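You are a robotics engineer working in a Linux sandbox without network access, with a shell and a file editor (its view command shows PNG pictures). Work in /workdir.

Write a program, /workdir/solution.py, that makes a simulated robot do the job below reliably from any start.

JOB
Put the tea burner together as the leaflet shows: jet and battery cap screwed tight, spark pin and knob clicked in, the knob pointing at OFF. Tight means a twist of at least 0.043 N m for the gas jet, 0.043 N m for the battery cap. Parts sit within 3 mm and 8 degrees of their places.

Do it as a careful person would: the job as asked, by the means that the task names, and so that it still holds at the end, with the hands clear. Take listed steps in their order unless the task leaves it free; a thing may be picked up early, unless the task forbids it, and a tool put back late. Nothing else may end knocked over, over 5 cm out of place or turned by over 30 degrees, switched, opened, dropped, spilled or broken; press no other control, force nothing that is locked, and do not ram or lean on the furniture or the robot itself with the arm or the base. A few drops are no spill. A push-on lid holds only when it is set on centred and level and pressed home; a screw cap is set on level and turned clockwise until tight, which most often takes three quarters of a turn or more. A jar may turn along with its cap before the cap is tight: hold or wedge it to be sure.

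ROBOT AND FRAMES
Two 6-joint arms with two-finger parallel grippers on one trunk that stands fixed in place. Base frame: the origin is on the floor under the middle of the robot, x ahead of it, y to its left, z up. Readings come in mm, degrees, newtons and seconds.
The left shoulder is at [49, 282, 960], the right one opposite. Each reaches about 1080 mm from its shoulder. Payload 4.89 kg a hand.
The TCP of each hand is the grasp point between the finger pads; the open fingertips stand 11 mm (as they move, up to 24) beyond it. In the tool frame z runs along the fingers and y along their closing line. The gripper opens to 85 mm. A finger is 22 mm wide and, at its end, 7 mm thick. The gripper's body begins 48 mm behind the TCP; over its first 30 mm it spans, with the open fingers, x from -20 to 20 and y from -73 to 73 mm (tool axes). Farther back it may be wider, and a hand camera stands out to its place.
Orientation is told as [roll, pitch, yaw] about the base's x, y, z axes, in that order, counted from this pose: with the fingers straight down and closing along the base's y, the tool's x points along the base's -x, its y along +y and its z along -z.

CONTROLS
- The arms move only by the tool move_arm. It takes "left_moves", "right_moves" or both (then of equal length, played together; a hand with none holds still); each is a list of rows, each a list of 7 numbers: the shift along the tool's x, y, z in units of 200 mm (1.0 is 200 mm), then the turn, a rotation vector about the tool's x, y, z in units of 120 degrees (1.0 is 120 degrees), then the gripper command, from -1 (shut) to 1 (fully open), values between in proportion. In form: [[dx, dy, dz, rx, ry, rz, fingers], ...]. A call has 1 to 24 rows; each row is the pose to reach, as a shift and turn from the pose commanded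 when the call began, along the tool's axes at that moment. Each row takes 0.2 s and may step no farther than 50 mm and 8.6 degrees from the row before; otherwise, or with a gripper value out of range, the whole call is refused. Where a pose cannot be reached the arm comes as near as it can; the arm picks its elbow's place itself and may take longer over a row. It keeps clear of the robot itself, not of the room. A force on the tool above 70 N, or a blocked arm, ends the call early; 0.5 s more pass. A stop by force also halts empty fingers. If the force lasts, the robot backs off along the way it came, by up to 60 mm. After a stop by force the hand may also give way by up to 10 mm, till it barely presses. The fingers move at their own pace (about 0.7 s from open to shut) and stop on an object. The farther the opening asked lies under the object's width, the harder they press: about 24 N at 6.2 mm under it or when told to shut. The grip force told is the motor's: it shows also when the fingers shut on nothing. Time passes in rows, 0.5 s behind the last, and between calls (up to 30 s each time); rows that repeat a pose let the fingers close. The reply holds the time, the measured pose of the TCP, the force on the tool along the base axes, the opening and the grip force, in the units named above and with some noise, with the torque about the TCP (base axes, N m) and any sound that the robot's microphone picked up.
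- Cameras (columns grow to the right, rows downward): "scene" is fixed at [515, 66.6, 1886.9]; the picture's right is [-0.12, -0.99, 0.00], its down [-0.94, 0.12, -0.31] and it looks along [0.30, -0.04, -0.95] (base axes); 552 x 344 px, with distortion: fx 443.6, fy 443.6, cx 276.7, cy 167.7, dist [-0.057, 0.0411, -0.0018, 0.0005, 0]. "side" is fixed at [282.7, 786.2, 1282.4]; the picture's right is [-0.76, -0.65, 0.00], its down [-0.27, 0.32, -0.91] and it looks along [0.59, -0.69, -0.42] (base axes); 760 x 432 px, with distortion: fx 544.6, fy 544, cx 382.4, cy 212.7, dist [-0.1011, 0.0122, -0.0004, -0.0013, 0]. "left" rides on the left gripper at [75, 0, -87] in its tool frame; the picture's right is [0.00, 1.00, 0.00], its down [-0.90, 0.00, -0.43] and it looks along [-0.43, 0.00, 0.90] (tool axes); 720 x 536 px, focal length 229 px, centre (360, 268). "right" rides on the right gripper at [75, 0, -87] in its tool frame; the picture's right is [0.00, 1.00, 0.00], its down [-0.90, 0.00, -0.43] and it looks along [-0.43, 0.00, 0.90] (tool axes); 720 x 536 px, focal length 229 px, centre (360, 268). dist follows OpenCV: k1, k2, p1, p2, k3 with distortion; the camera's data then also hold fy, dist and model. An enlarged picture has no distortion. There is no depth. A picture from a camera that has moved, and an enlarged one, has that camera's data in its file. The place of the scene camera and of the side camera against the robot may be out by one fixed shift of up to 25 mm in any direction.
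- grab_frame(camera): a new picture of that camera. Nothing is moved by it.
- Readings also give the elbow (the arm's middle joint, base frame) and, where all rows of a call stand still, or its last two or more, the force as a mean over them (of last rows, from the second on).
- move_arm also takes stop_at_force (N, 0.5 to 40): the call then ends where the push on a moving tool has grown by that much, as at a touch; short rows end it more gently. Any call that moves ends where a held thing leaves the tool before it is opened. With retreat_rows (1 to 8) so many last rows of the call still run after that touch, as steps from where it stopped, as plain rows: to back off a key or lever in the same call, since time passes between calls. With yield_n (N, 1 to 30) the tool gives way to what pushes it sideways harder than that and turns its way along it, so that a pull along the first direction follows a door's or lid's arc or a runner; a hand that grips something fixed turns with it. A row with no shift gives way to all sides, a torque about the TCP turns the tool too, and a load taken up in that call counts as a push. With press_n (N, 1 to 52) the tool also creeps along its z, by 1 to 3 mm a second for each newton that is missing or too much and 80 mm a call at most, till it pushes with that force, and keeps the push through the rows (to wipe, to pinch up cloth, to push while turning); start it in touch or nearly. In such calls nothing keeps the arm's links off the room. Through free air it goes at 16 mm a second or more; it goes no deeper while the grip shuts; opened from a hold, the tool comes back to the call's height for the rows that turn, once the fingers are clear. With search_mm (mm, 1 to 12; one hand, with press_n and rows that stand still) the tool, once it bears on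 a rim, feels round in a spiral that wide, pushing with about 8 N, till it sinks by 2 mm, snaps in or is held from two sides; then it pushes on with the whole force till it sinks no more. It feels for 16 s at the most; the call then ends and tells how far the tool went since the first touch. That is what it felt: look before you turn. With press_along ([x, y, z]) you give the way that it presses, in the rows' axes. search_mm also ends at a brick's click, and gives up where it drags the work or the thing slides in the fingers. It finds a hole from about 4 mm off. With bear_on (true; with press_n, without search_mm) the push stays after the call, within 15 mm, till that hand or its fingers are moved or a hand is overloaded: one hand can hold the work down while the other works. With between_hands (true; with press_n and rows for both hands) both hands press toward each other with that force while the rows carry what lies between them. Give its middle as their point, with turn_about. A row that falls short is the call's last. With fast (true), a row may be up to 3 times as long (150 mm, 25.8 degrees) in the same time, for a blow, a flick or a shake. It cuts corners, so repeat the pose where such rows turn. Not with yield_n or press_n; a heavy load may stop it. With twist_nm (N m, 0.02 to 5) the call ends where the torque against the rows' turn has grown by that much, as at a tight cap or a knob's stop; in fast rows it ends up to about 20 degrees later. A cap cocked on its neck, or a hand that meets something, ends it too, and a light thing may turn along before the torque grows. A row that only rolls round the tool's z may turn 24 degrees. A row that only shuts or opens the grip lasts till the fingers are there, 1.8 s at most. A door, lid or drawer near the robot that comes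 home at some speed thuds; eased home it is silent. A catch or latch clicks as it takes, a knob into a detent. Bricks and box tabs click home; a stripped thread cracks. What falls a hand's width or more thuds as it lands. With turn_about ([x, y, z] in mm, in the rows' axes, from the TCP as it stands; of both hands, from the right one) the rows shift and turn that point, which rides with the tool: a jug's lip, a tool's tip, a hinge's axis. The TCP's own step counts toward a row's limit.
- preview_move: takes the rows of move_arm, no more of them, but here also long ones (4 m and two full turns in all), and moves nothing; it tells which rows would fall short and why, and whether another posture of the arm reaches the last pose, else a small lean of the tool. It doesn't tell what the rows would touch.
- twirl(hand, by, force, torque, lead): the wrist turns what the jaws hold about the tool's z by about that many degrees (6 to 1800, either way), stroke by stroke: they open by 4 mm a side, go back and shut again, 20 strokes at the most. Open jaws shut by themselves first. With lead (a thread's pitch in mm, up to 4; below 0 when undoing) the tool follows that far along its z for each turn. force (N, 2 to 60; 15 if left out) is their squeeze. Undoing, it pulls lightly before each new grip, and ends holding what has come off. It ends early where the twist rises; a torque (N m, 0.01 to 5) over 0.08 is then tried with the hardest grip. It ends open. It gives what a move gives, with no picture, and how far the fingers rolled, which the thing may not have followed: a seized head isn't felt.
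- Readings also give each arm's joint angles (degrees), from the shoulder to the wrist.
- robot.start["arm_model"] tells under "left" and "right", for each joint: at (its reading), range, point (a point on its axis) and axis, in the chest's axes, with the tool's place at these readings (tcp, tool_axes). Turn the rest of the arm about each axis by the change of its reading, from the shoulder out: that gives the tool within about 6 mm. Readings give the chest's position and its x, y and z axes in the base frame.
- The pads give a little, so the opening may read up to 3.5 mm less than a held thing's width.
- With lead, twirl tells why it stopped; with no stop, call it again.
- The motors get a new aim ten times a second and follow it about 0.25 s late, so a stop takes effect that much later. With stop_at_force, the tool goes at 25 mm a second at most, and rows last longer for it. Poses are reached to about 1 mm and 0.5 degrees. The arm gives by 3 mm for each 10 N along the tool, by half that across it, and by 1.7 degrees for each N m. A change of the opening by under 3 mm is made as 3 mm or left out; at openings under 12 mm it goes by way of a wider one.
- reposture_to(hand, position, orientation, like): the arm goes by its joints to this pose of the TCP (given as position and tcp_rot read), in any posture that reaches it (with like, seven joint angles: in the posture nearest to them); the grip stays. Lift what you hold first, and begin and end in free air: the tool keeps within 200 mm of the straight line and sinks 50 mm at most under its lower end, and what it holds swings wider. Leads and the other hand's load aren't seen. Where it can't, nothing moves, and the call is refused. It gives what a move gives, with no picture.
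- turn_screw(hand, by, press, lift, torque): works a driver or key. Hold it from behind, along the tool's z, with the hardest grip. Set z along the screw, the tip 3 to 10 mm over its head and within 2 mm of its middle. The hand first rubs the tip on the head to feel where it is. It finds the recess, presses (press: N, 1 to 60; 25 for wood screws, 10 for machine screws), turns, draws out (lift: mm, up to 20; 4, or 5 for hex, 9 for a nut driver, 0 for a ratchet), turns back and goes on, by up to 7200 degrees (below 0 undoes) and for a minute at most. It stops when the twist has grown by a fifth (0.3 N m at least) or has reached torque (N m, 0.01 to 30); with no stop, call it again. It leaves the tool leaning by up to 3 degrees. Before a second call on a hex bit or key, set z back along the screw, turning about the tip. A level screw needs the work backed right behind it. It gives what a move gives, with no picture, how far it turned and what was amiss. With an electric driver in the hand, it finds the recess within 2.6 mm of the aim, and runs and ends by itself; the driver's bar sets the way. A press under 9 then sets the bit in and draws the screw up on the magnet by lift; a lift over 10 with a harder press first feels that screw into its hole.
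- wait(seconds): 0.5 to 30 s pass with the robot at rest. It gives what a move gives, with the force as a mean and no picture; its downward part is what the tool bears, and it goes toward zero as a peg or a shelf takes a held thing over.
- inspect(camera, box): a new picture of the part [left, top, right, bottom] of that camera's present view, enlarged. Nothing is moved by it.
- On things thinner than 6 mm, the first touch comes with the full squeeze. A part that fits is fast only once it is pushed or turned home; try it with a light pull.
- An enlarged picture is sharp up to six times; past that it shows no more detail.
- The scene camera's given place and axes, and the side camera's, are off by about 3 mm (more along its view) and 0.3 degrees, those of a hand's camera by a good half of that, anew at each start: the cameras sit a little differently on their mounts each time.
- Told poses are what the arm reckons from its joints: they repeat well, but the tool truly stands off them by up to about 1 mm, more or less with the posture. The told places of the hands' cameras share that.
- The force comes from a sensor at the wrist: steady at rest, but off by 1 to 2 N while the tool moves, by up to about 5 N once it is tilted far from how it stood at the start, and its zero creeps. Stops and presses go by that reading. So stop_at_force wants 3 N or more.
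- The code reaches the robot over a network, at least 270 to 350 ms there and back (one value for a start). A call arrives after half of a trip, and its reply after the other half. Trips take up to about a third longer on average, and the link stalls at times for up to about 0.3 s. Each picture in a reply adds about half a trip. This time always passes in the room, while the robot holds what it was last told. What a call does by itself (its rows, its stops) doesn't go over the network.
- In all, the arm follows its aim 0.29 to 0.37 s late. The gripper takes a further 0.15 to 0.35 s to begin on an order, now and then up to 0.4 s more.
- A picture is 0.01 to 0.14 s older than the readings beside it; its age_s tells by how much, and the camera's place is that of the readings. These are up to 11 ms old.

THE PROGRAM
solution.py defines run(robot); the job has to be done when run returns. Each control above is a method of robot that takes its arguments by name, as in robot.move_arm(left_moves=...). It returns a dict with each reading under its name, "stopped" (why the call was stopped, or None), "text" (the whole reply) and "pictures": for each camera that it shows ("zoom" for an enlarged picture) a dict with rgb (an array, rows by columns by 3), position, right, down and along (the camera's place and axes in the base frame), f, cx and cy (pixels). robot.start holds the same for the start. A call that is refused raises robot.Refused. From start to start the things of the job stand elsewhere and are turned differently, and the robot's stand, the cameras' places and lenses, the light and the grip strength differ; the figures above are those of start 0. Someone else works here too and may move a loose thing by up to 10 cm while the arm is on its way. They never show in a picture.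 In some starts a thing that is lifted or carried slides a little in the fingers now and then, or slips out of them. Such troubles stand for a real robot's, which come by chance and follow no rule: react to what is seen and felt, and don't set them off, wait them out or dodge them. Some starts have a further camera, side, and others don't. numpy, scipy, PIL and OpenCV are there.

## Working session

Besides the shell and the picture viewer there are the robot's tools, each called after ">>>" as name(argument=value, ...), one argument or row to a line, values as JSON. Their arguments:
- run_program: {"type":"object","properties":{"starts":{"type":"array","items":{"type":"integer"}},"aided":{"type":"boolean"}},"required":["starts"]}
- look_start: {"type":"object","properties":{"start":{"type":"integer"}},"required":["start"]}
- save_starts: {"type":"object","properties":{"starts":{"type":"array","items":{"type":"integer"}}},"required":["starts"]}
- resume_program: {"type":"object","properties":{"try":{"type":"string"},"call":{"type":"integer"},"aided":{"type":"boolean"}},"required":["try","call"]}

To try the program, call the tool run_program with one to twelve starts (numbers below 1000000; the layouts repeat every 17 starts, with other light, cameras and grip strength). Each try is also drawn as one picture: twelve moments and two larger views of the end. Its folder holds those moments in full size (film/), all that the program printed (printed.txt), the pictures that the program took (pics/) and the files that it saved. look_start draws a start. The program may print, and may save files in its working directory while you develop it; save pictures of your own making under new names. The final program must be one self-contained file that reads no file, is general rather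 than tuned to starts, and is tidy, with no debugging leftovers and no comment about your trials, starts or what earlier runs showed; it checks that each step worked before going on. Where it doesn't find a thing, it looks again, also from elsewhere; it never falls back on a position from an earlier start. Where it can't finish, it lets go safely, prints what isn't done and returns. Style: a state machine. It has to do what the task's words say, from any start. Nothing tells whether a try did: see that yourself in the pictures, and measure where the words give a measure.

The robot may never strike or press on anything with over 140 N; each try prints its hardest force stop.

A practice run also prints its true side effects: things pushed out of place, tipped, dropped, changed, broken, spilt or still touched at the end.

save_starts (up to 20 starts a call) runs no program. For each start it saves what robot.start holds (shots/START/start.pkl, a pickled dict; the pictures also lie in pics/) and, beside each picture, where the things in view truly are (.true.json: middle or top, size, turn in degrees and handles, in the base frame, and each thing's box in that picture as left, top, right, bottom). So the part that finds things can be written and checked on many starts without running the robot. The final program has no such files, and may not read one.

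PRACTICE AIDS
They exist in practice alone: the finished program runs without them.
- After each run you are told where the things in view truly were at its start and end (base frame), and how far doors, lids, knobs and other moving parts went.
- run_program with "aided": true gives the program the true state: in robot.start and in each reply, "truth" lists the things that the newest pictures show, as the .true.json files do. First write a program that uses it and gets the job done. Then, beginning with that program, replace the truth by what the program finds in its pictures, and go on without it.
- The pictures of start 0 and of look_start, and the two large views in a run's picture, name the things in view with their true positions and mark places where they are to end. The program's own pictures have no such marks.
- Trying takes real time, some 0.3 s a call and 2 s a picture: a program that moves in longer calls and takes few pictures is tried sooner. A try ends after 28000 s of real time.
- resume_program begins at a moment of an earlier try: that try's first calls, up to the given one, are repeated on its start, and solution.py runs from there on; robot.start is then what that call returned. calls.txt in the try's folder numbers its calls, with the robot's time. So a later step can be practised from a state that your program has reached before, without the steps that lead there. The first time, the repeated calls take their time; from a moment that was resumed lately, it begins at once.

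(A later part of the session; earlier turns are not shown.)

>>> run_program(
  starts=[283,300,317,334,351,290,307,292],
)

```text
start 283: the program ran to its end; ended at 518 s after 241 calls; force stops 0; side effects: none; picture: runs/048_start283/film.png
truly, at the start (base frame, mm): tea burner body middle [845.0, -99.0, 785.0], turned -87.0 degrees; drip ring middle [901.0, -468.0, 748.0], turned 85.0 degrees; burner cup middle [746.0, -293.0, 756.0], turned -15.0 degrees; flame ring middle [725.0, -478.0, 748.0], turned -28.0 degrees; burner cap middle [885.0, -307.0, 746.0], turned -88.0 degrees; pan support middle [863.0, 255.0, 772.0], turned 3.0 degrees; tea pan trivet middle [682.0, 225.0, 750.0], turned -123.0 degrees; knob collar middle [709.0, -571.0, 744.0], turned -168.0 degrees; battery middle [712.0, 110.0, 765.0], turned -10.0 degrees; gas jet middle [754.0, -379.0, 746.0], turned 147.0 degrees; spark pin middle [737.0, 111.0, 745.0], turned 75.0 degrees; gas knob middle [1049.0, 66.0, 753.0], turned -161.0 degrees; battery cap middle [822.0, 108.0, 752.0], turned -134.0 degrees; parts block middle [705.0, 78.0, 751.0], turned -93.0 degrees
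truly, at the end (base frame, mm): tea burner body middle [845.0, -99.0, 785.0], turned -87.0 degrees; drip ring middle [867.0, -98.0, 818.0], turned -88.0 degrees; burner cup middle [867.0, -99.0, 830.0], turned 3.0 degrees; flame ring middle [868.0, -99.0, 848.0], turned 4.0 degrees; burner cap middle [868.0, -99.0, 856.0], turned -71.0 degrees; pan support middle [868.0, -99.0, 842.0], turned 3.0 degrees; tea pan trivet middle [869.0, -99.0, 877.0], turned -177.0 degrees; knob collar middle [737.0, -164.0, 814.0], turned -135.0 degrees; battery middle [731.0, -39.0, 807.0], turned -22.0 degrees; gas jet middle [867.0, -98.0, 829.0], turned -43.0 degrees; spark pin middle [903.0, -97.0, 831.0], turned 80.0 degrees; gas knob middle [737.0, -164.0, 832.0], turned -87.0 degrees; battery cap middle [731.0, -39.0, 826.0], turned 20.0 degrees
The tea burner is put together.
59 pin: no grip on is fr / 69 pin: no grip on is fr / 79 pin: no grip on is fr

start 300: the program ran to its end; ended at 663 s after 280 calls; force stops 0; side effects: none; picture: runs/048_start300/film.png
truly, at the start (base frame, mm): tea burner body middle [845.0, -99.0, 785.0], turned -87.0 degrees; drip ring middle [901.0, -468.0, 748.0], turned 85.0 degrees; burner cup middle [746.0, -293.0, 756.0], turned -15.0 degrees; flame ring middle [725.0, -478.0, 748.0], turned -28.0 degrees; burner cap middle [885.0, -307.0, 746.0], turned -88.0 degrees; pan support middle [863.0, 255.0, 772.0], turned 3.0 degrees; tea pan trivet middle [682.0, 225.0, 750.0], turned -123.0 degrees; knob collar middle [709.0, -571.0, 744.0], turned -168.0 degrees; battery middle [712.0, 110.0, 765.0], turned -10.0 degrees; gas jet middle [754.0, -379.0, 746.0], turned 147.0 degrees; spark pin middle [737.0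, 111.0, 745.0], turned 75.0 degrees; gas knob middle [1049.0, 66.0, 753.0], turned -161.0 degrees; battery cap middle [822.0, 108.0, 752.0], turned -134.0 degrees; parts block middle [705.0, 78.0, 751.0], turned -93.0 degrees
truly, at the end (base frame, mm): tea burner body middle [844.0, -100.0, 785.0], turned -88.0 degrees; drip ring middle [866.0, -98.0, 818.0], turned -87.0 degrees; burner cup middle [866.0, -98.0, 830.0], turned 8.0 degrees; flame ring middle [866.0, -98.0, 848.0], turned 4.0 degrees; burner cap middle [866.0, -98.0, 856.0], turned -71.0 degrees; pan support middle [866.0, -99.0, 842.0], turned 2.0 degrees; tea pan trivet middle [865.0, -99.0, 877.0], turned -178.0 degrees; knob collar middle [736.0, -164.0, 814.0], turned -136.0 degrees; battery middle [731.0, -39.0, 807.0], turned -23.0 degrees; gas jet middle [867.0, -99.0, 829.0], turned -42.0 degrees; spark pin middle [903.0, -97.0, 830.0], turned 79.0 degrees; gas knob middle [736.0, -164.0, 832.0], turned -89.0 degrees; battery cap middle [731.0, -39.0, 826.0], turned 40.0 degrees
The tea burner is put together.
58 pin: no grip on is fr / 68 pin: no grip on is fr / 78 pin: no grip on is fr / 111 cup: slipped out of t / 190 trivet: not seen in its

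start 317: the program ran to its end; ended at 503 s after 221 calls; force stops 0; side effects: none; picture: runs/048_start317/film.png
truly, at the start (base frame, mm): tea burner body middle [845.0, -99.0, 785.0], turned -87.0 degrees; drip ring middle [901.0, -468.0, 748.0], turned 85.0 degrees; burner cup middle [746.0, -293.0, 756.0], turned -15.0 degrees; flame ring middle [725.0, -478.0, 748.0], turned -28.0 degrees; burner cap middle [885.0, -307.0, 746.0], turned -88.0 degrees; pan support middle [863.0, 255.0, 772.0], turned 3.0 degrees; tea pan trivet middle [682.0, 225.0, 750.0], turned -123.0 degrees; knob collar middle [709.0, -571.0, 744.0], turned -168.0 degrees; battery middle [712.0, 110.0, 765.0], turned -10.0 degrees; gas jet middle [754.0, -379.0, 746.0], turned 147.0 degrees; spark pin middle [737.0, 111.0, 745.0], turned 75.0 degrees; gas knob middle [1049.0, 66.0, 753.0], turned -161.0 degrees; battery cap middle [822.0, 108.0, 752.0], turned -134.0 degrees; parts block middle [705.0, 78.0, 751.0], turned -93.0 degrees
truly, at the end (base frame, mm): tea burner body middle [844.0, -100.0, 785.0], turned -87.0 degrees; drip ring middle [868.0, -99.0, 818.0], turned -88.0 degrees; burner cup middle [867.0, -99.0, 830.0], turned 3.0 degrees; flame ring middle [867.0, -99.0, 848.0], turned 4.0 degrees; burner cap middle [868.0, -98.0, 856.0], turned -71.0 degrees; pan support middle [867.0, -99.0, 842.0], turned 2.0 degrees; tea pan trivet middle [867.0, -99.0, 877.0], turned -178.0 degrees; knob collar middle [736.0, -164.0, 814.0], turned -135.0 degrees; battery middle [731.0, -40.0, 807.0], turned -23.0 degrees; gas jet middle [867.0, -99.0, 829.0], turned -42.0 degrees; spark pin middle [903.0, -97.0, 831.0], turned 80.0 degrees; gas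 knob middle [737.0, -164.0, 832.0], turned -86.0 degrees; battery cap middle [731.0, -40.0, 826.0], turned 19.0 degrees
The tea burner is put together.
59 pin: no grip on is fr

start 334: the program ran to its end; ended at 613 s after 252 calls; force stops 0; side effects: none; picture: runs/048_start334/film.png
truly, at the start (base frame, mm): tea burner body middle [845.0, -99.0, 785.0], turned -87.0 degrees; drip ring middle [901.0, -468.0, 748.0], turned 85.0 degrees; burner cup middle [746.0, -293.0, 756.0], turned -15.0 degrees; flame ring middle [725.0, -478.0, 748.0], turned -28.0 degrees; burner cap middle [885.0, -307.0, 746.0], turned -88.0 degrees; pan support middle [863.0, 255.0, 772.0], turned 3.0 degrees; tea pan trivet middle [682.0, 225.0, 750.0], turned -123.0 degrees; knob collar middle [709.0, -571.0, 744.0], turned -168.0 degrees; battery middle [712.0, 110.0, 765.0], turned -10.0 degrees; gas jet middle [754.0, -379.0, 746.0], turned 147.0 degrees; spark pin middle [737.0, 111.0, 745.0], turned 75.0 degrees; gas knob middle [1049.0, 66.0, 753.0], turned -161.0 degrees; battery cap middle [822.0, 108.0, 752.0], turned -134.0 degrees; parts block middle [705.0, 78.0, 751.0], turned -93.0 degrees
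truly, at the end (base frame, mm): tea burner body middle [845.0, -99.0, 785.0], turned -87.0 degrees; drip ring middle [866.0, -98.0, 818.0], turned -88.0 degrees; burner cup middle [867.0, -98.0, 830.0], turned 2.0 degrees; flame ring middle [867.0, -99.0, 848.0], turned 5.0 degrees; burner cap middle [868.0, -99.0, 856.0], turned -71.0 degrees; pan support middle [866.0, -99.0, 842.0], turned 3.0 degrees; tea pan trivet middle [865.0, -99.0, 877.0], turned -177.0 degrees; knob collar middle [736.0, -164.0, 814.0], turned -135.0 degrees; battery middle [731.0, -39.0, 807.0], turned -23.0 degrees; gas jet middle [867.0, -98.0, 829.0], turned -42.0 degrees; spark pin middle [903.0, -97.0, 830.0], turned 80.0 degrees; gas knob middle [737.0, -164.0, 832.0], turned -87.0 degrees; battery cap middle [731.0, -39.0, 826.0], turned 19.0 degrees
The tea burner is put together.
49 ring: slipped out of t / 79 pin: no grip on is fr / 154 support: did not go down

start 351: the program ran to its end; ended at 537 s after 240 calls; force stops 0; side effects: none; picture: runs/048_start351/film.png
truly, at the start (base frame, mm): tea burner body middle [845.0, -99.0, 785.0], turned -87.0 degrees; drip ring middle [901.0, -468.0, 748.0], turned 85.0 degrees; burner cup middle [746.0, -293.0, 756.0], turned -15.0 degrees; flame ring middle [725.0, -478.0, 748.0], turned -28.0 degrees; burner cap middle [885.0, -307.0, 746.0], turned -88.0 degrees; pan support middle [863.0, 255.0, 772.0], turned 3.0 degrees; tea pan trivet middle [682.0, 225.0, 750.0], turned -123.0 degrees; knob collar middle [709.0, -571.0, 744.0], turned -168.0 degrees; battery middle [712.0, 110.0, 765.0], turned -10.0 degrees; gas jet middle [754.0, -379.0, 746.0], turned 147.0 degrees; spark pin middle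 [737.0, 111.0, 745.0], turned 75.0 degrees; gas knob middle [1049.0, 66.0, 753.0], turned -161.0 degrees; battery cap middle [822.0, 108.0, 752.0], turned -134.0 degrees; parts block middle [705.0, 78.0, 751.0], turned -93.0 degrees
truly, at the end (base frame, mm): tea burner body middle [844.0, -100.0, 785.0], turned -87.0 degrees; drip ring middle [866.0, -99.0, 818.0], turned -87.0 degrees; burner cup middle [867.0, -99.0, 830.0], turned 2.0 degrees; flame ring middle [867.0, -99.0, 848.0], turned 4.0 degrees; burner cap middle [867.0, -100.0, 856.0], turned -71.0 degrees; pan support middle [866.0, -99.0, 842.0], turned 3.0 degrees; tea pan trivet middle [867.0, -99.0, 877.0], turned -177.0 degrees; knob collar middle [736.0, -165.0, 814.0], turned -119.0 degrees; battery middle [731.0, -40.0, 807.0], turned -23.0 degrees; gas jet middle [867.0, -99.0, 829.0], turned -42.0 degrees; spark pin middle [903.0, -97.0, 831.0], turned 81.0 degrees; gas knob middle [737.0, -165.0, 832.0], turned -88.0 degrees; battery cap middle [731.0, -40.0, 826.0], turned 19.0 degrees
The tea burner is put together.
59 pin: no grip on is fr / 151 trivet: not seen in its

start 290: the program ran to its end; ended at 544 s after 245 calls; force stops 0; side effects: none; picture: runs/048_start290/film.png
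truly, at the start (base frame, mm): tea burner body middle [840.0, -161.0, 785.0], turned -93.0 degrees; drip ring middle [1028.0, -494.0, 748.0], turned -9.0 degrees; burner cup middle [919.0, -356.0, 756.0], turned -68.0 degrees; flame ring middle [797.0, -341.0, 748.0], turned -90.0 degrees; burner cap middle [759.0, -459.0, 746.0], turned -45.0 degrees; pan support middle [904.0, 171.0, 772.0], turned 169.0 degrees; tea pan trivet middle [701.0, 317.0, 750.0], turned 77.0 degrees; knob collar middle [695.0, -362.0, 744.0], turned 54.0 degrees; battery middle [622.0, 115.0, 765.0], turned -143.0 degrees; gas jet middle [648.0, -249.0, 746.0], turned 60.0 degrees; spark pin middle [743.0, -8.0, 745.0], turned 166.0 degrees; gas knob middle [960.0, 5.0, 753.0], turned 20.0 degrees; battery cap middle [820.0, 12.0, 752.0], turned -97.0 degrees; parts block middle [725.0, 30.0, 751.0], turned -90.0 degrees
truly, at the end (base frame, mm): tea burner body middle [840.0, -161.0, 785.0], turned -93.0 degrees; drip ring middle [862.0, -161.0, 818.0], turned -93.0 degrees; burner cup middle [862.0, -161.0, 830.0], turned -56.0 degrees; flame ring middle [862.0, -161.0, 848.0], turned -18.0 degrees; burner cap middle [863.0, -161.0, 856.0], turned -17.0 degrees; pan support middle [863.0, -162.0, 842.0], turned 87.0 degrees; tea pan trivet middle [863.0, -162.0, 877.0], turned -3.0 degrees; knob collar middle [725.0, -215.0, 814.0], turned 66.0 degrees; battery middle [732.0, -89.0, 807.0], turned -162.0 degrees; gas jet middle [862.0, -162.0, 829.0], turned -168.0 degrees; spark pin middle [898.0, -164.0, 831.0], turned -167.0 degrees; gas knob middle [726.0, -214.0, 832.0], turned -93.0 degrees; battery cap middle [733.0, -90.0, 826.0], turned 95.0 degrees
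The tea burner is put together.
61 pin: no grip on is fr

start 307: the program ran to its end; ended at 636 s after 258 calls; force stops 0; side effects: none; picture: runs/048_start307/film.png
truly, at the start (base frame, mm): tea burner body middle [840.0, -161.0, 785.0], turned -93.0 degrees; drip ring middle [1028.0, -494.0, 748.0], turned -9.0 degrees; burner cup middle [919.0, -356.0, 756.0], turned -68.0 degrees; flame ring middle [797.0, -341.0, 748.0], turned -90.0 degrees; burner cap middle [759.0, -459.0, 746.0], turned -45.0 degrees; pan support middle [904.0, 171.0, 772.0], turned 169.0 degrees; tea pan trivet middle [701.0, 317.0, 750.0], turned 77.0 degrees; knob collar middle [695.0, -362.0, 744.0], turned 54.0 degrees; battery middle [622.0, 115.0, 765.0], turned -143.0 degrees; gas jet middle [648.0, -249.0, 746.0], turned 60.0 degrees; spark pin middle [743.0, -8.0, 745.0], turned 166.0 degrees; gas knob middle [960.0, 5.0, 753.0], turned 20.0 degrees; battery cap middle [820.0, 12.0, 752.0], turned -97.0 degrees; parts block middle [725.0, 30.0, 751.0], turned -90.0 degrees
truly, at the end (base frame, mm): tea burner body middle [840.0, -161.0, 785.0], turned -93.0 degrees; drip ring middle [862.0, -161.0, 818.0], turned -93.0 degrees; burner cup middle [863.0, -162.0, 830.0], turned -56.0 degrees; flame ring middle [863.0, -161.0, 848.0], turned -18.0 degrees; burner cap middle [864.0, -162.0, 856.0], turned -18.0 degrees; pan support middle [862.0, -162.0, 842.0], turned 87.0 degrees; tea pan trivet middle [863.0, -162.0, 877.0], turned -3.0 degrees; knob collar middle [726.0, -214.0, 814.0], turned 66.0 degrees; battery middle [733.0, -90.0, 807.0], turned -159.0 degrees; gas jet middle [862.0, -162.0, 829.0], turned -168.0 degrees; spark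 pin middle [898.0, -164.0, 830.0], turned -151.0 degrees; gas knob middle [726.0, -215.0, 832.0], turned -93.0 degrees; battery cap middle [733.0, -90.0, 826.0], turned 110.0 degrees
The tea burner is put together.
49 ring: not where had be / 69 pin: no grip on is fr

start 292: the program ran to its end; ended at 530 s after 247 calls; force stops 0; side effects: none; picture: runs/048_start292/film.png
truly, at the start (base frame, mm): tea burner body middle [892.0, 58.0, 785.0], turned -90.0 degrees; drip ring middle [967.0, -253.0, 748.0], turned -110.0 degrees; burner cup middle [747.0, -209.0, 756.0], turned -82.0 degrees; flame ring middle [766.0, -326.0, 748.0], turned -15.0 degrees; burner cap middle [834.0, -224.0, 746.0], turned -94.0 degrees; pan support middle [998.0, 361.0, 772.0], turned -81.0 degrees; tea pan trivet middle [774.0, 398.0, 750.0], turned -157.0 degrees; knob collar middle [779.0, -460.0, 744.0], turned -38.0 degrees; battery middle [710.0, 172.0, 765.0], turned 14.0 degrees; gas jet middle [738.0, -119.0, 746.0], turned 43.0 degrees; spark pin middle [733.0, 288.0, 745.0], turned 174.0 degrees; gas knob middle [941.0, 224.0, 753.0], turned 130.0 degrees; battery cap middle [845.0, 229.0, 752.0], turned 16.0 degrees
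truly, at the end (base frame, mm): tea burner body middle [891.0, 59.0, 785.0], turned -90.0 degrees; drip ring middle [913.0, 58.0, 818.0], turned -89.0 degrees; burner cup middle [914.0, 58.0, 830.0], turned -22.0 degrees; flame ring middle [914.0, 58.0, 848.0], turned 0.0 degrees; burner cap middle [914.0, 58.0, 856.0], turned -64.0 degrees; pan support middle [913.0, 59.0, 842.0], turned -90.0 degrees; tea pan trivet middle [914.0, 60.0, 877.0], turned -180.0 degrees; knob collar middle [780.0, -1.0, 814.0], turned -8.0 degrees; battery middle [780.0, 124.0, 807.0], turned 14.0 degrees; gas jet middle [914.0, 59.0, 829.0], turned 46.0 degrees; spark pin middle [950.0, 59.0, 830.0], turned 126.0 degrees; gas knob middle [781.0, -2.0, 832.0], turned -90.0 degrees; battery cap middle [780.0, 123.0, 826.0], turned -149.0 degrees
The tea burner is put together.
76 pin: no grip on is fr
```

```bash
cd /workdir/dev; cat p3_parts.py | sed -n 1,200p | grep -n -i -A12 "trivet\|support" | head -120
```

```text
41:    'pan support': Shape(
42-        lathe(BLACK, (74.5, 9), (81.5, 9), (81.5, 16), (74.5, 16), (74.5, 9)),
43-        Shape(lathe(BLACK, (0, 0), (3.3, 0), (3.3, 9)).at(shift(78)), box(BLACK, 73, 83, -2.5, 2.5, 16, 52),
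44-              box(BLACK, 37.5, 83, -2.5, 2.5, 52, 64)).around(*DIAGONALS)),
45:    'trivet': Shape(
46-        lathe(GREY, (45, 7), (52, 7), (52, 13), (45, 13), (45, 7)),
47-        box(GREY, 15.5, 51, -2.3, 2.3, 11, 21).around(0, 90, 180, 270),
48-        Shape(box(GREY, 45, 52, 3.5, 8, 0, 7), box(GREY, 45, 52, -8, -3.5, 0, 7)).around(*DIAGONALS)),
49-    'knob collar': lathe(RED, (8.5, 0), (24, 0), (24, 8), (9.3, 8), (8.5, 7), (8.5, 0)),
50-    'gas knob': Shape(lathe(BLACK, (0, 0), (19, 0), (19, 8), (0, 8)), soft_box(BLACK, 18.8, 5.8, 8, 25.4, 2.8),
51-                      box(GREY, 3, 17, -1.5, 1.5, 26, 26.1)),
52-    'battery': Shape(lathe(BLUE, (0, 0), (7.1, 0), (7.1, 34)), lathe(YELLOW, (7.1, 34), (7.1, 49), (2.7, 49)),
53-                     lathe(GREY, (2.7, 49), (2.7, 50), (0, 50))),
54-    'battery cap': lathe(BLACK, (0, 19), (11, 19), (11, 0.8), (11.8, 0), (15, 0), (15, 22), (13, 24), (0, 24)),
55-    'block': Shape(box(YELLOW, -50, 50, -25, 25, 0, 22).where(lambda p: np.hypot(p[:, 0] + 26, p[:, 1]) > 7.5),
56-                   lathe(YELLOW, (7.6, 22), (7.5, 22)).at(shift(-26)),
57-                   lathe(YELLOW, (2.5, 22), (2.4, 22)).at(shift(26))),
```

```bash
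cd /workdir/dev; for s in 334 300 351; do echo == $s; awk '/PLAN pan support/{f=1} /PLAN knob collar/{f=0} f' ../runs/048_start$s/log.txt | grep -v "==\|^ *[0-9]* *[0-9.]*     [a-z]" | cut -c1-190; done
```

```text
== 334
144 359.1 PLAN pan support 1.70 left final w 45.50 61.50 pick [820.5 211.1 817.8 | yaw 138.4 tilt 162.0] spare 201 roll 38 place [823.4 -140.4 888.3 | yaw 137.9 tilt 162.0] spare 39 roll 14
145 362.7     > l 10 {'fast': True} [820.7, 211.1, 846.6] [0.0, -17.7, -41.7] F [0.5, 1.0, -0.8] T [-0.2, 0.08, -0.05] w 61.20 0.00 
146 362.7 SEEN pan support [862.8 255.1 739.4 | yaw -177.0 tilt 0.0] 0.56 moved [-0.1, 1.1, 0.0] turn [0.0, 0.0, 89.6]
147 365.9     > l 1 {'stop_at_force': 8} [820.0, 212.8, 817.6] [-0.1, -18.2, -42.0] F [0.6, 0.8, -0.4] T [-0.16, 0.1, -0.04] w 61.20 0.10 
148 368.2     > l 1  [819.8, 212.8, 818.5] [-0.1, -18.2, -41.9] F [-1.3, 1.0, 3.8] T [-0.16, 0.09, -0.02] w 46.70 28.00 
149 372.2     > l 14  [823.1, -139.4, 907.0] [-0.1, -18.3, -41.9] F [0.8, 1.1, -3.1] T [-0.28, 0.23, -0.05] w 46.70 28.20 
150 372.2 HELD pan support [865.5 -97.7 828.8 | yaw 93.6 tilt 0.4] 0.63 moved [-0.8, -0.3, 1.0] turn [-0.1, -0.1, 0.6]
150 372.2    loose [865.4 -97.7 829.0 | yaw 93.6 tilt 0.5] 0.63 [-0.1, -0.1, 0.2]
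151 372.2 WIDE body [865.6 -98.6 739.6 | yaw 2.7 tilt 0.0] 0.63 moved [-0.6, -0.6, 0.2] turn [0.0, 0.0, -0.2]
151 372.2 MATE body [865.8 -98.6 739.3 | yaw 2.7 tilt 0.0] 0.70 moved [0.2, 0.0, -0.1] turn [0.0, 0.0, 0.0]
152 375.1     > l 1  [823.1, -141.0, 897.9] [0.1, -17.9, -43.0] F [0.7, 1.2, -3.0] T [-0.31, 0.24, -0.05] w 46.70 28.20 
153 377.3     > l 12 {'stop_at_force': 5} [823.3, -140.4, 892.3] [0.3, -18.0, -43.0] F [0.8, 1.8, -1.6] T [-0.22, 0.09, 0.02] w 46.70 28.40 stopped in row 7 (left hand): the force on the too
153 377.3 LOWERED True height 4.62 off [0.6, -0.2]
154 394.8     > l 3 {'press_n': 8, 'search_mm': 4, 'press_along': [0.31, -0.0, 0.95]} [823.6, -138.9, 889.8] [0.3, -17.9, -42.3] F [-2.0, -0.1, 4.2] T [-0.1, -0.02, -0.26] w 46.70 27.90 the 
154 394.8 SEARCHED height 2.11 off [0.3, 1.9]
154 394.8 SETBACK pan support it did not go down to its seat -> carry
155 397.2     > l 7  [824.6, -138.9, 900.7] [-0.1, -17.7, -42.0] F [0.9, 0.9, -3.0] T [-0.28, 0.25, -0.05] w 46.70 28.20 
156 397.2 HELD pan support [867.1 -98.2 821.2 | yaw 93.1 tilt 0.9] 0.64 moved [0.7, -1.6, -1.3] turn [-1.0, -0.2, -0.4]
156 397.2    loose [867.2 -98.2 821.0 | yaw 93.2 tilt 0.8] 0.65 [0.1, 0.0, -0.2]
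157 397.2 WIDE body [865.9 -98.8 739.7 | yaw 2.7 tilt 0.0] 0.65 moved [0.1, -0.2, 0.3] turn [0.0, 0.0, 0.0]
157 397.2 MATE body [866.5 -98.7 739.4 | yaw 2.8 tilt 0.0] 0.73 moved [0.6, 0.1, 0.0] turn [0.0, 0.0, 0.1]
158 399.9     > l 1  [823.7, -140.3, 899.0] [0.4, -17.0, -42.7] F [0.9, 1.2, -2.9] T [-0.3, 0.27, -0.06] w 46.70 27.70 
159 402.5     > l 12 {'stop_at_force': 5} [823.9, -140.4, 889.8] [0.5, -17.1, -42.6] F [0.9, 1.5, -2.1] T [-0.27, 0.21, -0.02] w 46.70 27.50 stopped in row 9 (left hand): the force on the to
159 402.5 LOWERED True height 0.96 off [0.2, -0.2]
160 404.1     > l 1  [823.9, -140.5, 890.0] [0.5, -17.0, -42.6] F [0.8, 1.2, -0.1] T [-0.21, 0.13, -0.06] w 61.50 0.10 
161 405.6     > l 2  [824.3, -140.5, 934.2] [0.5, -17.0, -42.6] F [0.9, 1.1, 0.0] T [-0.18, 0.16, -0.06] w 61.50 0.10 
162 405.6 CHECK pan support [866.8 -99.2 809.8 | yaw 92.9 tilt 0.4] 0.65 moved [0.3, -0.5, -0.1] turn [-0.2, 0.3, 0.2]
163 410.6     > l 14 {'fast': True} [420.6, 599.8, 999.0] [-0.1, 0.2, 29.8] F [-0.1, 0.2, -0.5] T [-0.04, 0.02, -0.02] w 85.30 0.00 
164 410.6 PLAN trivet 1.50 right final w 4.60 20.60 pick [664.7 197.3 775.0 | yaw -123.0 tilt 174.0] spare 86 roll -20 place [835.4 -100.2 902.5 | yaw -177.2 tilt 174.0] spare 91 roll 10
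165 414.9     > r 14 {'fast': True} [664.1, 197.4, 807.0] [0.2, -6.1, 56.9] F [-0.3, -0.3, 0.1] T [0.02, -0.07, -0.04] w 21.20 0.10 
166 414.9 SEEN trivet [680.9 224.6 739.4 | yaw 147.3 tilt 0.0] 0.53 moved [-0.6, 1.3, 0.0] turn [0.0, 0.0, 0.3]
167 418.3     > r 1 {'stop_at_force': 8} [664.9, 198.8, 774.5] [-0.2, -6.4, 57.4] F [0.3, 0.2, 0.1] T [-0.04, 0.02, -0.02] w 21.20 0.10 
168 419.9     > r 1  [665.0, 198.9, 774.9] [-0.5, -6.0, 57.4] F [0.0, -0.5, 0.2] T [0.03, -0.05, -0.04] w 4.90 25.60 
169 423.7     > r 14  [837.0, -99.5, 923.0] [-0.2, -6.1, 3.1] F [0.3, 0.0, -1.0] T [-0.01, 0.04, -0.01] w 4.90 26.10 
170 423.7 HELD trivet [866.8 -97.8 886.9 | yaw -176.6 tilt 2.1] 0.58 moved [-0.5, 0.2, -0.6] turn [0.2, 2.2, 0.3]
170 423.7    loose [866.6 -97.7 887.7 | yaw -176.6 tilt 1.8] 0.59 [-0.2, 0.0, 0.8]
171 423.7 WIDE body [866.1 -97.6 740.0 | yaw 2.9 tilt 0.0] 0.63 moved [-0.3, 1.1, 0.6] turn [0.0, 0.0, 0.1]
171 423.7 MATE pan support [867.4 -98.7 810.7 | yaw 92.9 tilt 0.0] 0.68 moved [1.3, -1.1, 0.8] turn [0.0, 0.0, 0.0]
172 426.5     > r 1  [836.7, -100.7, 915.4] [-0.4, -8.3, 2.5] F [0.4, -0.2, -1.3] T [0.01, 0.06, -0.03] w 4.90 25.40 
173 429.3     > r 14 {'stop_at_force': 5} [836.3, -100.1, 904.7] [-0.3, -8.8, 2.5] F [-0.4, 0.8, 0.0] T [-0.11, -0.1, -0.04] w 4.90 25.90 stopped in row 10 (right hand): the force on the too
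173 429.3 LOWERED True height 3.20 off [0.4, 0.1]
174 446.9     > r 3 {'press_n': 8, 'search_mm': 4, 'press_along': [0.15, 0.01, 0.99]} [833.1, -100.7, 901.9] [-0.2, -8.7, 3.2] F [5.3, 0.0, 7.3] T [0.05, -0.08, -0.14] w 5.20 26.10 the right
174 446.9 SEARCHED height 0.34 off [-2.9, -0.1]
175 449.7     > r 1  [833.1, -100.6, 901.9] [-0.2, -8.6, 3.1] F [0.6, 0.2, -0.4] T [-0.03, 0.04, -0.03] w 20.90 0.10 
176 451.1     > r 2  [831.7, -100.4, 943.2] [-0.1, -8.1, 3.1] F [0.2, 0.0, -1.3] T [0.0, -0.03, -0.03] w 20.90 0.00 
177 451.1 CHECK trivet [864.9 -98.5 868.3 | yaw -177.2 tilt 1.4] 0.64 moved [-2.5, 0.3, 1.4] turn [0.6, -1.2, -0.1]
== 300
163 383.8 PLAN pan support 1.70 left final w 45.50 61.50 pick [820.0 213.8 817.3 | yaw 138.1 tilt 162.0] spare 201 roll 38 place [823.7 -140.4 887.8 | yaw 137.6 tilt 162.0] spare 39 roll 14
164 387.3     > l 10 {'fast': True} [818.4, 214.8, 845.3] [0.0, -17.8, -41.9] F [1.1, -0.7, -1.1] T [0.08, 0.11, 0.01] w 62.00 0.00 
165 387.3 SEEN pan support [863.2 255.9 738.9 | yaw 93.2 tilt 0.0] 0.46 moved [0.6, -0.5, 0.0] turn [0.0, 0.0, 90.1]
166 390.6     > l 1 {'stop_at_force': 8} [821.4, 212.3, 817.3] [0.0, -17.9, -41.9] F [0.9, -0.8, -0.5] T [0.1, 0.13, 0.02] w 62.00 0.00 
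167 392.9     > l 1  [821.3, 212.4, 817.4] [0.0, -17.9, -41.9] F [0.5, 0.0, -0.2] T [0.02, 0.34, 0.03] w 46.90 30.70 
168 396.8     > l 14  [824.4, -141.5, 904.8] [-0.2, -18.2, -42.2] F [1.6, -0.8, -3.7] T [-0.01, 0.32, 0.01] w 46.90 30.90 
169 396.8 HELD pan support [867.0 -99.4 827.1 | yaw 92.8 tilt 0.9] 0.51 moved [0.4, -0.6, 1.0] turn [-0.0, -0.8, 0.0]
169 396.8    loose [866.5 -99.7 828.1 | yaw 92.8 tilt 0.8] 0.55 [-0.5, -0.3, 0.9]
170 396.8 WIDE body [866.4 -99.1 739.6 | yaw 2.4 tilt 0.0] 0.59 moved [-0.3, -0.9, 0.8] turn [0.0, 0.0, -0.2]
170 396.8 MATE body [867.0 -99.0 739.4 | yaw 2.4 tilt 0.0] 0.65 moved [0.6, 0.1, 0.6] turn [0.0, 0.0, 0.0]
171 399.8     > l 1  [825.6, -141.1, 898.2] [-0.2, -17.1, -42.8] F [1.1, -0.9, -2.9] T [0.02, 0.26, 0.03] w 46.90 30.90 
172 402.7     > l 12 {'stop_at_force': 5} [825.4, -140.8, 887.5] [0.0, -17.2, -42.9] F [0.4, -0.3, -2.3] T [0.06, 0.11, 0.07] w 46.90 30.70 stopped in row 10 (left hand): the force on the to
172 402.7 LOWERED True height 0.60 off [0.7, 0.9]
173 404.5     > l 1  [825.6, -140.9, 887.6] [-0.5, -17.1, -42.7] F [0.6, -0.8, -0.5] T [0.09, 0.07, 0.03] w 61.70 0.10 
174 405.9     > l 2  [825.6, -141.1, 932.7] [-1.0, -17.1, -42.5] F [1.5, -0.7, -1.9] T [0.06, 0.17, -0.02] w 61.70 0.10 
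175 405.9 CHECK pan support [867.9 -98.7 809.6 | yaw 92.2 tilt 0.5] 0.55 moved [1.0, 0.2, 0.2] turn [-0.4, -0.2, -0.2]
176 411.1     > l 14 {'fast': True} [419.5, 599.4, 996.8] [-0.3, 0.3, 30.1] F [0.9, -0.9, -0.1] T [0.14, 0.12, 0.01] w 85.10 0.10 
177 411.1 PLAN trivet 1.50 right final w 4.60 20.60 pick [663.9 200.7 774.5 | yaw -123.3 tilt 174.0] spare 84 roll -20 place [835.9 -100.3 902.0 | yaw -177.6 tilt 174.0] spare 91 roll 11
178 415.8     > r 16 {'fast': True} [663.4, 200.6, 803.8] [0.0, -6.0, 56.8] F [-0.2, 0.0, -0.2] T [0.02, -0.02, 0.0] w 20.10 0.10 
179 415.8 SEEN trivet [681.7 224.9 738.9 | yaw 57.0 tilt 0.0] 0.53 moved [0.7, -1.7, 0.0] turn [0.0, 0.0, 0.2]
179 415.8 NEIGHBOUR battery [671.4 142.8 738.9 | yaw 0.0 tilt 0.0] 0.78 moved [0.7, -1.4, 0.0] turn [0.0, 0.0, 0.0]
180 419.1     > r 1 {'stop_at_force': 8} [664.7, 199.1, 773.7] [0.0, -6.0, 56.8] F [-0.3, 0.2, -0.3] T [-0.02, -0.04, 0.02] w 20.10 0.00 
181 420.7     > r 1  [664.7, 199.1, 773.7] [0.0, -6.0, 56.9] F [-0.1, 0.4, -0.4] T [0.0, -0.08, 0.04] w 5.00 28.90 
182 424.6     > r 14  [835.9, -100.2, 921.1] [-0.2, -6.2, 2.4] F [-0.3, 0.0, -0.7] T [-0.01, 0.0, 0.02] w 5.00 28.80 
183 424.6 HELD trivet [866.2 -99.0 886.3 | yaw -177.5 tilt 1.0] 0.59 moved [-0.8, 0.1, -0.1] turn [-0.0, 1.1, 0.1]
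183 424.6    loose [865.9 -99.0 887.6 | yaw -177.6 tilt 0.3] 0.61 [-0.2, 0.0, 1.2]
184 424.6 WIDE body [866.4 -98.9 739.6 | yaw 2.5 tilt 0.0] 0.64 moved [-0.6, 0.1, 0.7] turn [0.0, 0.0, 0.1]
184 424.6 MATE pan support [867.6 -99.4 810.3 | yaw 92.3 tilt 0.0] 0.69 moved [1.2, -0.5, 1.0] turn [0.0, 0.0, -0.1]
185 427.5     > r 1  [836.7, -100.9, 913.0] [0.2, -6.8, 2.4] F [0.0, -0.1, -0.8] T [0.03, 0.04, 0.02] w 5.00 28.50 
186 430.2     > r 14 {'stop_at_force': 5} [837.2, -100.5, 903.4] [0.2, -7.3, 2.3] F [-0.7, 0.2, 0.1] T [-0.06, -0.05, 0.01] w 5.00 29.00 stopped in row 9 (right hand): the force on the tool 
186 430.2 LOWERED True height 2.83 off [0.5, 0.4]
187 447.9     > r 3 {'press_n': 8, 'search_mm': 4, 'press_along': [0.13, -0.0, 0.99]} [832.4, -99.7, 901.0] [-0.3, -8.2, 1.4] F [5.6, -6.1, 8.0] T [-0.12, -0.13, 0.3] w 5.30 28.90 the right 
187 447.9 SEARCHED height 0.92 off [-3.8, 0.3]
188 450.3     > r 1  [833.1, -99.8, 901.0] [-0.4, -8.1, 1.6] F [-0.2, 0.5, 0.0] T [-0.06, -0.01, 0.0] w 20.80 0.00 
189 451.7     > r 2  [830.9, -96.7, 942.5] [-0.2, -7.4, 1.1] F [0.1, 0.3, -0.9] T [-0.02, 0.02, -0.02] w 20.80 0.10 
190 451.7 CHECK trivet [864.7 -98.4 868.0 | yaw -177.9 tilt 1.3] 0.68 moved [-3.0, 1.0, 1.6] turn [0.0, -1.3, -0.3]
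190 451.7 SETBACK trivet it was not seen in its place -> search
191 454.6     > r 3 {'fast': True} [868.1, -99.3, 976.1] [-0.2, -10.0, -27.1] F [-0.2, 0.4, -0.4] T [-0.06, 0.0, -0.01] w 85.10 0.10 
192 454.6 WIDE body [866.7 -98.9 739.6 | yaw 2.5 tilt 0.0] 0.71 moved [0.3, -0.0, 0.7] turn [0.0, 0.0, 0.0]
194 458.6     > r 7 {'fast': True} [867.7, -100.0, 976.8] [0.2, -10.3, 52.7] F [-0.5, 0.5, -0.1] T [-0.06, -0.04, 0.0] w 85.10 0.10 
195 458.6 MADE OUT trivet [865.1 -98.5 867.0 | yaw -177.9 tilt 0.4] 0.57 moved [-2.6, 0.9, 0.6] turn [0.1, -0.4, -0.4]
196 458.6 PLAN trivet 0.00 right final w 4.60 20.60 pick [836.0 -99.5 901.6 | yaw -177.9 tilt 180.0] spare 65 roll 11 place [839.0 -100.7 901.0 | yaw -177.5 tilt 180.0] spare 63 roll 10
197 470.4     > r 5 {'fast': True} [836.2, -99.5, 932.0] [0.0, -0.4, 2.0] F [0.0, 0.3, -0.1] T [-0.03, 0.01, 0.03] w 20.50 0.20 
198 470.4 SEEN trivet [864.6 -98.8 867.0 | yaw -88.2 tilt 0.0] 0.60 moved [-0.4, -0.3, 0.0] turn [0.0, 0.0, 89.8]
199 473.7     > r 1 {'stop_at_force': 8} [835.1, -99.3, 901.1] [0.1, 0.4, 1.6] F [0.0, 0.0, 0.1] T [-0.01, 0.02, 0.01] w 20.50 0.00 
200 475.5     > r 1  [835.3, -99.6, 901.0] [0.0, 0.4, 1.7] F [0.7, -0.5, 0.0] T [-0.08, 0.0, 0.06] w 5.30 28.70 
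201 477.7     > r 6  [838.2, -100.1, 920.5] [0.1, 0.2, 2.6] F [-0.2, 0.0, -1.1] T [0.0, 0.01, 0.03] w 5.00 28.70 
202 477.7 HELD trivet [868.1 -98.6 887.8 | yaw -177.3 tilt 2.1] 0.67 moved [0.7, 0.2, 1.4] turn [0.2, -2.3, 0.1]
202 477.7    loose [868.0 -98.6 888.7 | yaw -177.4 tilt 2.7] 0.67 [-0.1, -0.1, 0.9]
203 477.7 WIDE body [866.4 -98.7 739.5 | yaw 2.5 tilt 0.0] 0.65 moved [-0.3, 0.2, 0.7] turn [0.0, 0.0, 0.0]
203 477.7 MATE pan support [866.3 -98.1 810.3 | yaw 92.5 tilt 0.0] 0.68 moved [-1.4, 1.0, 0.9] turn [0.0, 0.0, 0.2]
204 480.5     > r 1  [837.6, -99.5, 912.8] [-0.1, 2.5, 2.6] F [0.2, -0.1, -0.9] T [0.03, 0.06, 0.02] w 5.00 29.20 
205 483.3     > r 14 {'stop_at_force': 5} [837.6, -99.6, 902.6] [-0.1, 2.1, 2.5] F [0.0, 0.0, 0.2] T [0.01, -0.03, 0.04] w 5.00 28.70 stopped in row 9 (right hand): the force on the tool cha
205 483.3 LOWERED True height 2.54 off [0.1, -0.1]
206 500.9     > r 3 {'press_n': 8, 'search_mm': 4, 'press_along': [-0.04, 0.0, 1.0]} [834.7, -100.6, 900.3] [-0.5, 2.4, 2.5] F [4.4, -2.5, 8.9] T [-0.06, 0.12, -0.08] w 5.00 28.80 the right 
206 500.9 SEARCHED height 0.09 off [-3.0, -1.4]
207 503.3     > r 1  [835.0, -100.5, 900.2] [-0.5, 2.4, 2.5] F [-0.2, 0.2, -0.2] T [-0.02, 0.0, 0.01] w 20.80 0.10 
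208 504.7     > r 2  [833.8, -99.4, 941.0] [-0.7, 2.8, 3.0] F [-0.7, 0.4, -0.4] T [-0.07, -0.07, 0.0] w 20.80 0.00 
209 504.7 CHECK trivet [864.6 -99.2 866.6 | yaw -177.6 tilt 0.7] 0.67 moved [-1.6, -1.1, 0.2] turn [0.1, -0.7, -0.2]
== 351
124 279.1 PLAN pan support 1.70 left final w 45.50 61.50 pick [820.8 211.8 818.4 | yaw 138.2 tilt 162.0] spare 200 roll 38 place [823.2 -140.3 888.9 | yaw 137.2 tilt 162.0] spare 39 roll 15
125 282.8     > l 10 {'fast': True} [820.2, 212.1, 847.5] [0.1, -17.9, -41.9] F [-0.1, 0.5, -0.7] T [-0.08, -0.03, 0.02] w 61.20 0.10 
126 282.8 SEEN pan support [863.6 253.6 740.0 | yaw 92.6 tilt 0.0] 0.48 moved [0.2, -0.9, 0.0] turn [0.0, 0.0, 89.5]
127 286.1     > l 1 {'stop_at_force': 8} [820.4, 211.4, 818.4] [0.0, -17.8, -42.3] F [-0.1, 0.5, -0.1] T [-0.06, 0.01, 0.02] w 61.20 0.00 
128 288.3     > l 1  [820.3, 211.5, 818.4] [0.1, -17.9, -42.3] F [-0.5, 1.0, 0.2] T [-0.26, 0.19, 0.0] w 46.80 37.70 
129 292.1     > l 14  [822.8, -140.1, 905.7] [-0.3, -18.1, -42.6] F [0.5, 0.0, -3.6] T [-0.12, 0.18, 0.02] w 47.10 37.70 
130 292.1 HELD pan support [865.4 -100.0 826.3 | yaw 91.9 tilt 1.3] 0.36 moved [-0.8, -1.3, -0.7] turn [-0.8, 0.6, -0.4]
130 292.1    loose [864.0 -100.6 823.2 | yaw 92.4 tilt 2.2] 0.58 [-1.3, -0.7, -3.1]
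130 292.1 SLID pan support [864.0 -100.6 823.2 | yaw 92.4 tilt 2.2] 0.58 moved [-2.1, -2.0, -3.8] turn [-1.5, 1.1, 0.1]
131 292.1 WIDE body [866.1 -100.2 740.4 | yaw 2.4 tilt 0.0] 0.64 moved [-0.4, -1.9, 0.4] turn [0.0, 0.0, 0.2]
131 292.1 MATE body [866.2 -100.2 740.0 | yaw 2.5 tilt 0.0] 0.72 moved [0.1, 0.0, 0.1] turn [0.0, 0.0, 0.0]
132 295.1     > l 1  [823.4, -141.7, 900.9] [2.2, -17.7, -43.4] F [0.2, 0.3, -2.9] T [-0.15, 0.14, 0.02] w 47.10 37.80 
133 297.8     > l 12 {'stop_at_force': 5} [823.9, -142.1, 891.4] [2.2, -17.8, -43.3] F [0.2, 0.5, -2.8] T [-0.17, 0.09, 0.03] w 47.10 38.00 stopped in row 10 (left hand): the force on the to
133 297.8 LOWERED True height 0.84 off [0.9, 0.4]
134 299.4     > l 1  [823.9, -142.2, 891.5] [2.2, -17.8, -43.4] F [0.1, 0.5, -0.6] T [-0.07, 0.0, 0.03] w 61.50 0.00 
135 300.9     > l 2  [823.5, -142.1, 936.6] [2.2, -17.8, -43.3] F [0.3, 0.7, -0.9] T [-0.11, 0.03, 0.0] w 61.50 0.00 
136 300.9 CHECK pan support [867.0 -100.2 811.1 | yaw 92.7 tilt 0.2] 0.58 moved [0.8, -0.0, 0.6] turn [0.2, 0.1, 0.2]
137 306.1     > l 14 {'fast': True} [421.4, 600.5, 1001.6] [0.2, 0.0, 29.9] F [0.3, -0.1, -0.2] T [0.01, 0.05, 0.0] w 85.20 0.10 
138 306.1 PLAN trivet 1.50 right final w 4.60 20.60 pick [664.9 198.4 775.6 | yaw -123.1 tilt 174.0] spare 85 roll -20 place [835.2 -101.6 903.1 | yaw -177.5 tilt 174.0] spare 92 roll 10
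139 310.6     > r 14 {'fast': True} [663.6, 198.5, 805.4] [0.1, -5.8, 56.8] F [-1.3, -0.4, 1.2] T [0.04, -0.18, 0.0] w 21.30 0.10 
140 310.6 SEEN trivet [681.6 225.1 740.0 | yaw 56.7 tilt 0.0] 0.59 moved [-0.3, 0.7, 0.0] turn [0.0, 0.0, -0.2]
141 313.9     > r 1 {'stop_at_force': 8} [665.4, 198.4, 775.7] [0.1, -5.9, 56.8] F [-0.3, 0.0, 0.7] T [-0.03, -0.03, 0.01] w 21.30 0.00 
142 315.7     > r 1  [665.4, 198.3, 775.8] [0.2, -6.4, 56.8] F [0.1, -0.1, 1.0] T [-0.01, 0.03, 0.03] w 4.80 35.90 
143 319.6     > r 14  [836.0, -101.9, 923.1] [0.1, -6.0, 2.6] F [-0.2, 0.1, 0.3] T [-0.04, 0.02, 0.0] w 4.80 35.30 
144 319.6 HELD trivet [866.1 -100.5 886.3 | yaw -177.6 tilt 2.5] 0.59 moved [-1.2, -0.1, -0.9] turn [-0.3, 2.5, -0.2]
144 319.6    loose [865.9 -100.5 887.1 | yaw -177.6 tilt 2.2] 0.59 [-0.2, -0.0, 0.7]
145 319.6 WIDE body [866.3 -99.0 740.6 | yaw 2.2 tilt 0.0] 0.67 moved [0.1, 1.3, 0.6] turn [0.0, 0.0, -0.3]
145 319.6 MATE pan support [867.7 -99.2 811.3 | yaw 92.1 tilt 0.0] 0.72 moved [1.4, -0.2, 0.8] turn [0.0, 0.0, -0.1]
146 322.4     > r 1  [835.8, -100.0, 916.3] [0.2, -8.7, 2.1] F [-0.2, -0.1, -0.1] T [0.02, 0.02, 0.0] w 4.80 35.90 
147 325.4     > r 14 {'stop_at_force': 5} [835.7, -100.4, 904.5] [0.2, -9.2, 2.1] F [-0.3, 0.1, 1.1] T [-0.01, -0.02, 0.0] w 4.80 36.20 stopped in row 11 (right hand): the force on the tool 
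147 325.4 LOWERED True height 1.99 off [0.1, 0.1]
148 343.0     > r 3 {'press_n': 8, 'search_mm': 4, 'press_along': [0.16, -0.0, 0.99]} [832.2, -99.5, 902.9] [-0.5, -8.7, 2.3] F [5.6, -5.4, 6.7] T [-0.08, -0.15, 0.08] w 4.80 35.60 the right
148 343.0 SEARCHED height 0.11 off [-3.7, 0.6]
149 345.4     > r 1  [832.3, -99.6, 902.8] [-0.5, -8.6, 2.3] F [-0.6, 0.0, 0.4] T [-0.02, -0.07, -0.02] w 20.70 0.00 
150 346.8     > r 2  [830.4, -96.6, 943.4] [-0.3, -8.2, 2.3] F [-0.4, -0.3, 0.6] T [0.04, -0.02, -0.01] w 20.70 0.10 
151 346.8 CHECK trivet [863.8 -98.6 867.8 | yaw -177.9 tilt 0.2] 0.67 moved [-3.9, 0.6, 0.3] turn [-0.1, 0.1, -0.1]
151 346.8 SETBACK trivet it was not seen in its place -> search
152 349.7     > r 3 {'fast': True} [867.9, -99.1, 978.4] [-0.2, -9.9, -27.3] F [-1.1, -0.5, 0.3] T [0.06, -0.14, 0.01] w 85.20 0.10 
153 349.7 WIDE body [866.6 -98.8 740.6 | yaw 2.2 tilt 0.0] 0.74 moved [0.2, 0.1, 0.6] turn [0.0, 0.0, 0.0]
155 353.7     > r 7 {'fast': True} [868.0, -99.4, 978.1] [-0.1, -10.0, 53.0] F [-0.2, 0.2, 1.2] T [-0.05, 0.02, 0.0] w 85.20 0.10 
156 353.7 MADE OUT trivet [864.7 -98.7 867.5 | yaw -177.8 tilt 0.4] 0.54 moved [-3.1, 0.5, -0.0] turn [-0.1, -0.4, 0.1]
157 353.7 PLAN trivet 0.00 right final w 4.60 20.60 pick [835.6 -99.8 902.1 | yaw -177.8 tilt 180.0] spare 65 roll 11 place [839.0 -100.2 902.1 | yaw -177.8 tilt 180.0] spare 62 roll 10
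158 365.9     > r 5 {'fast': True} [835.1, -98.9, 932.7] [0.1, -0.1, 2.1] F [-0.4, 0.0, 1.1] T [0.0, -0.06, 0.01] w 20.10 0.00 
159 365.9 SEEN trivet [864.1 -98.4 867.5 | yaw -88.0 tilt 0.0] 0.63 moved [-0.5, 0.3, 0.0] turn [0.0, 0.0, 89.8]
160 369.3     > r 1 {'stop_at_force': 8} [835.2, -99.9, 901.8] [0.1, -0.1, 2.2] F [-0.1, -0.2, 0.7] T [0.03, 0.0, 0.01] w 20.10 0.00 
161 370.9     > r 1  [835.1, -99.9, 901.8] [0.1, -0.1, 2.3] F [-0.2, 0.3, 1.0] T [-0.02, -0.04, 0.03] w 4.80 35.10 
162 373.1     > r 6  [838.7, -100.8, 921.2] [0.1, 0.0, 2.2] F [-0.6, 0.0, -0.1] T [0.0, -0.06, 0.0] w 4.80 35.00 
163 373.1 HELD trivet [867.9 -99.7 888.0 | yaw -178.1 tilt 1.4] 0.69 moved [0.2, -0.1, 1.1] turn [-0.1, -1.4, -0.3]
163 373.1    loose [867.8 -99.7 889.6 | yaw -178.1 tilt 2.4] 0.70 [-0.1, -0.0, 1.7]
164 373.1 WIDE body [866.0 -98.9 740.5 | yaw 2.2 tilt 0.0] 0.66 moved [-0.6, -0.0, 0.6] turn [0.0, 0.0, -0.0]
164 373.1 MATE pan support [865.8 -98.7 811.3 | yaw 92.1 tilt 0.0] 0.72 moved [-1.6, 0.4, 0.8] turn [0.0, 0.0, 0.0]
165 375.9     > r 1  [837.1, -100.0, 915.1] [-0.2, 1.3, 2.6] F [-0.2, 0.2, -0.1] T [-0.04, -0.01, 0.01] w 4.80 35.70 
166 378.8     > r 14 {'stop_at_force': 5} [837.4, -99.6, 902.8] [-0.2, 0.9, 2.6] F [-0.4, -0.4, 1.1] T [0.04, -0.09, 0.02] w 4.80 35.50 stopped in row 10 (right hand): the force on the tool 
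166 378.8 LOWERED True height 1.65 off [0.3, 0.2]
167 380.4     > r 1  [837.5, -99.7, 902.8] [0.1, 1.4, 2.6] F [-0.3, 0.0, 0.7] T [-0.01, -0.05, 0.02] w 20.70 0.10 
168 381.7     > r 2  [837.7, -99.6, 948.3] [0.3, 1.8, 2.6] F [-0.2, 0.0, 0.1] T [0.0, -0.05, 0.0] w 20.70 0.00 
169 381.7 CHECK trivet [866.1 -98.4 868.1 | yaw -177.8 tilt 0.3] 0.66 moved [0.3, 0.3, 0.7] turn [-0.2, -0.2, 0.0]
```

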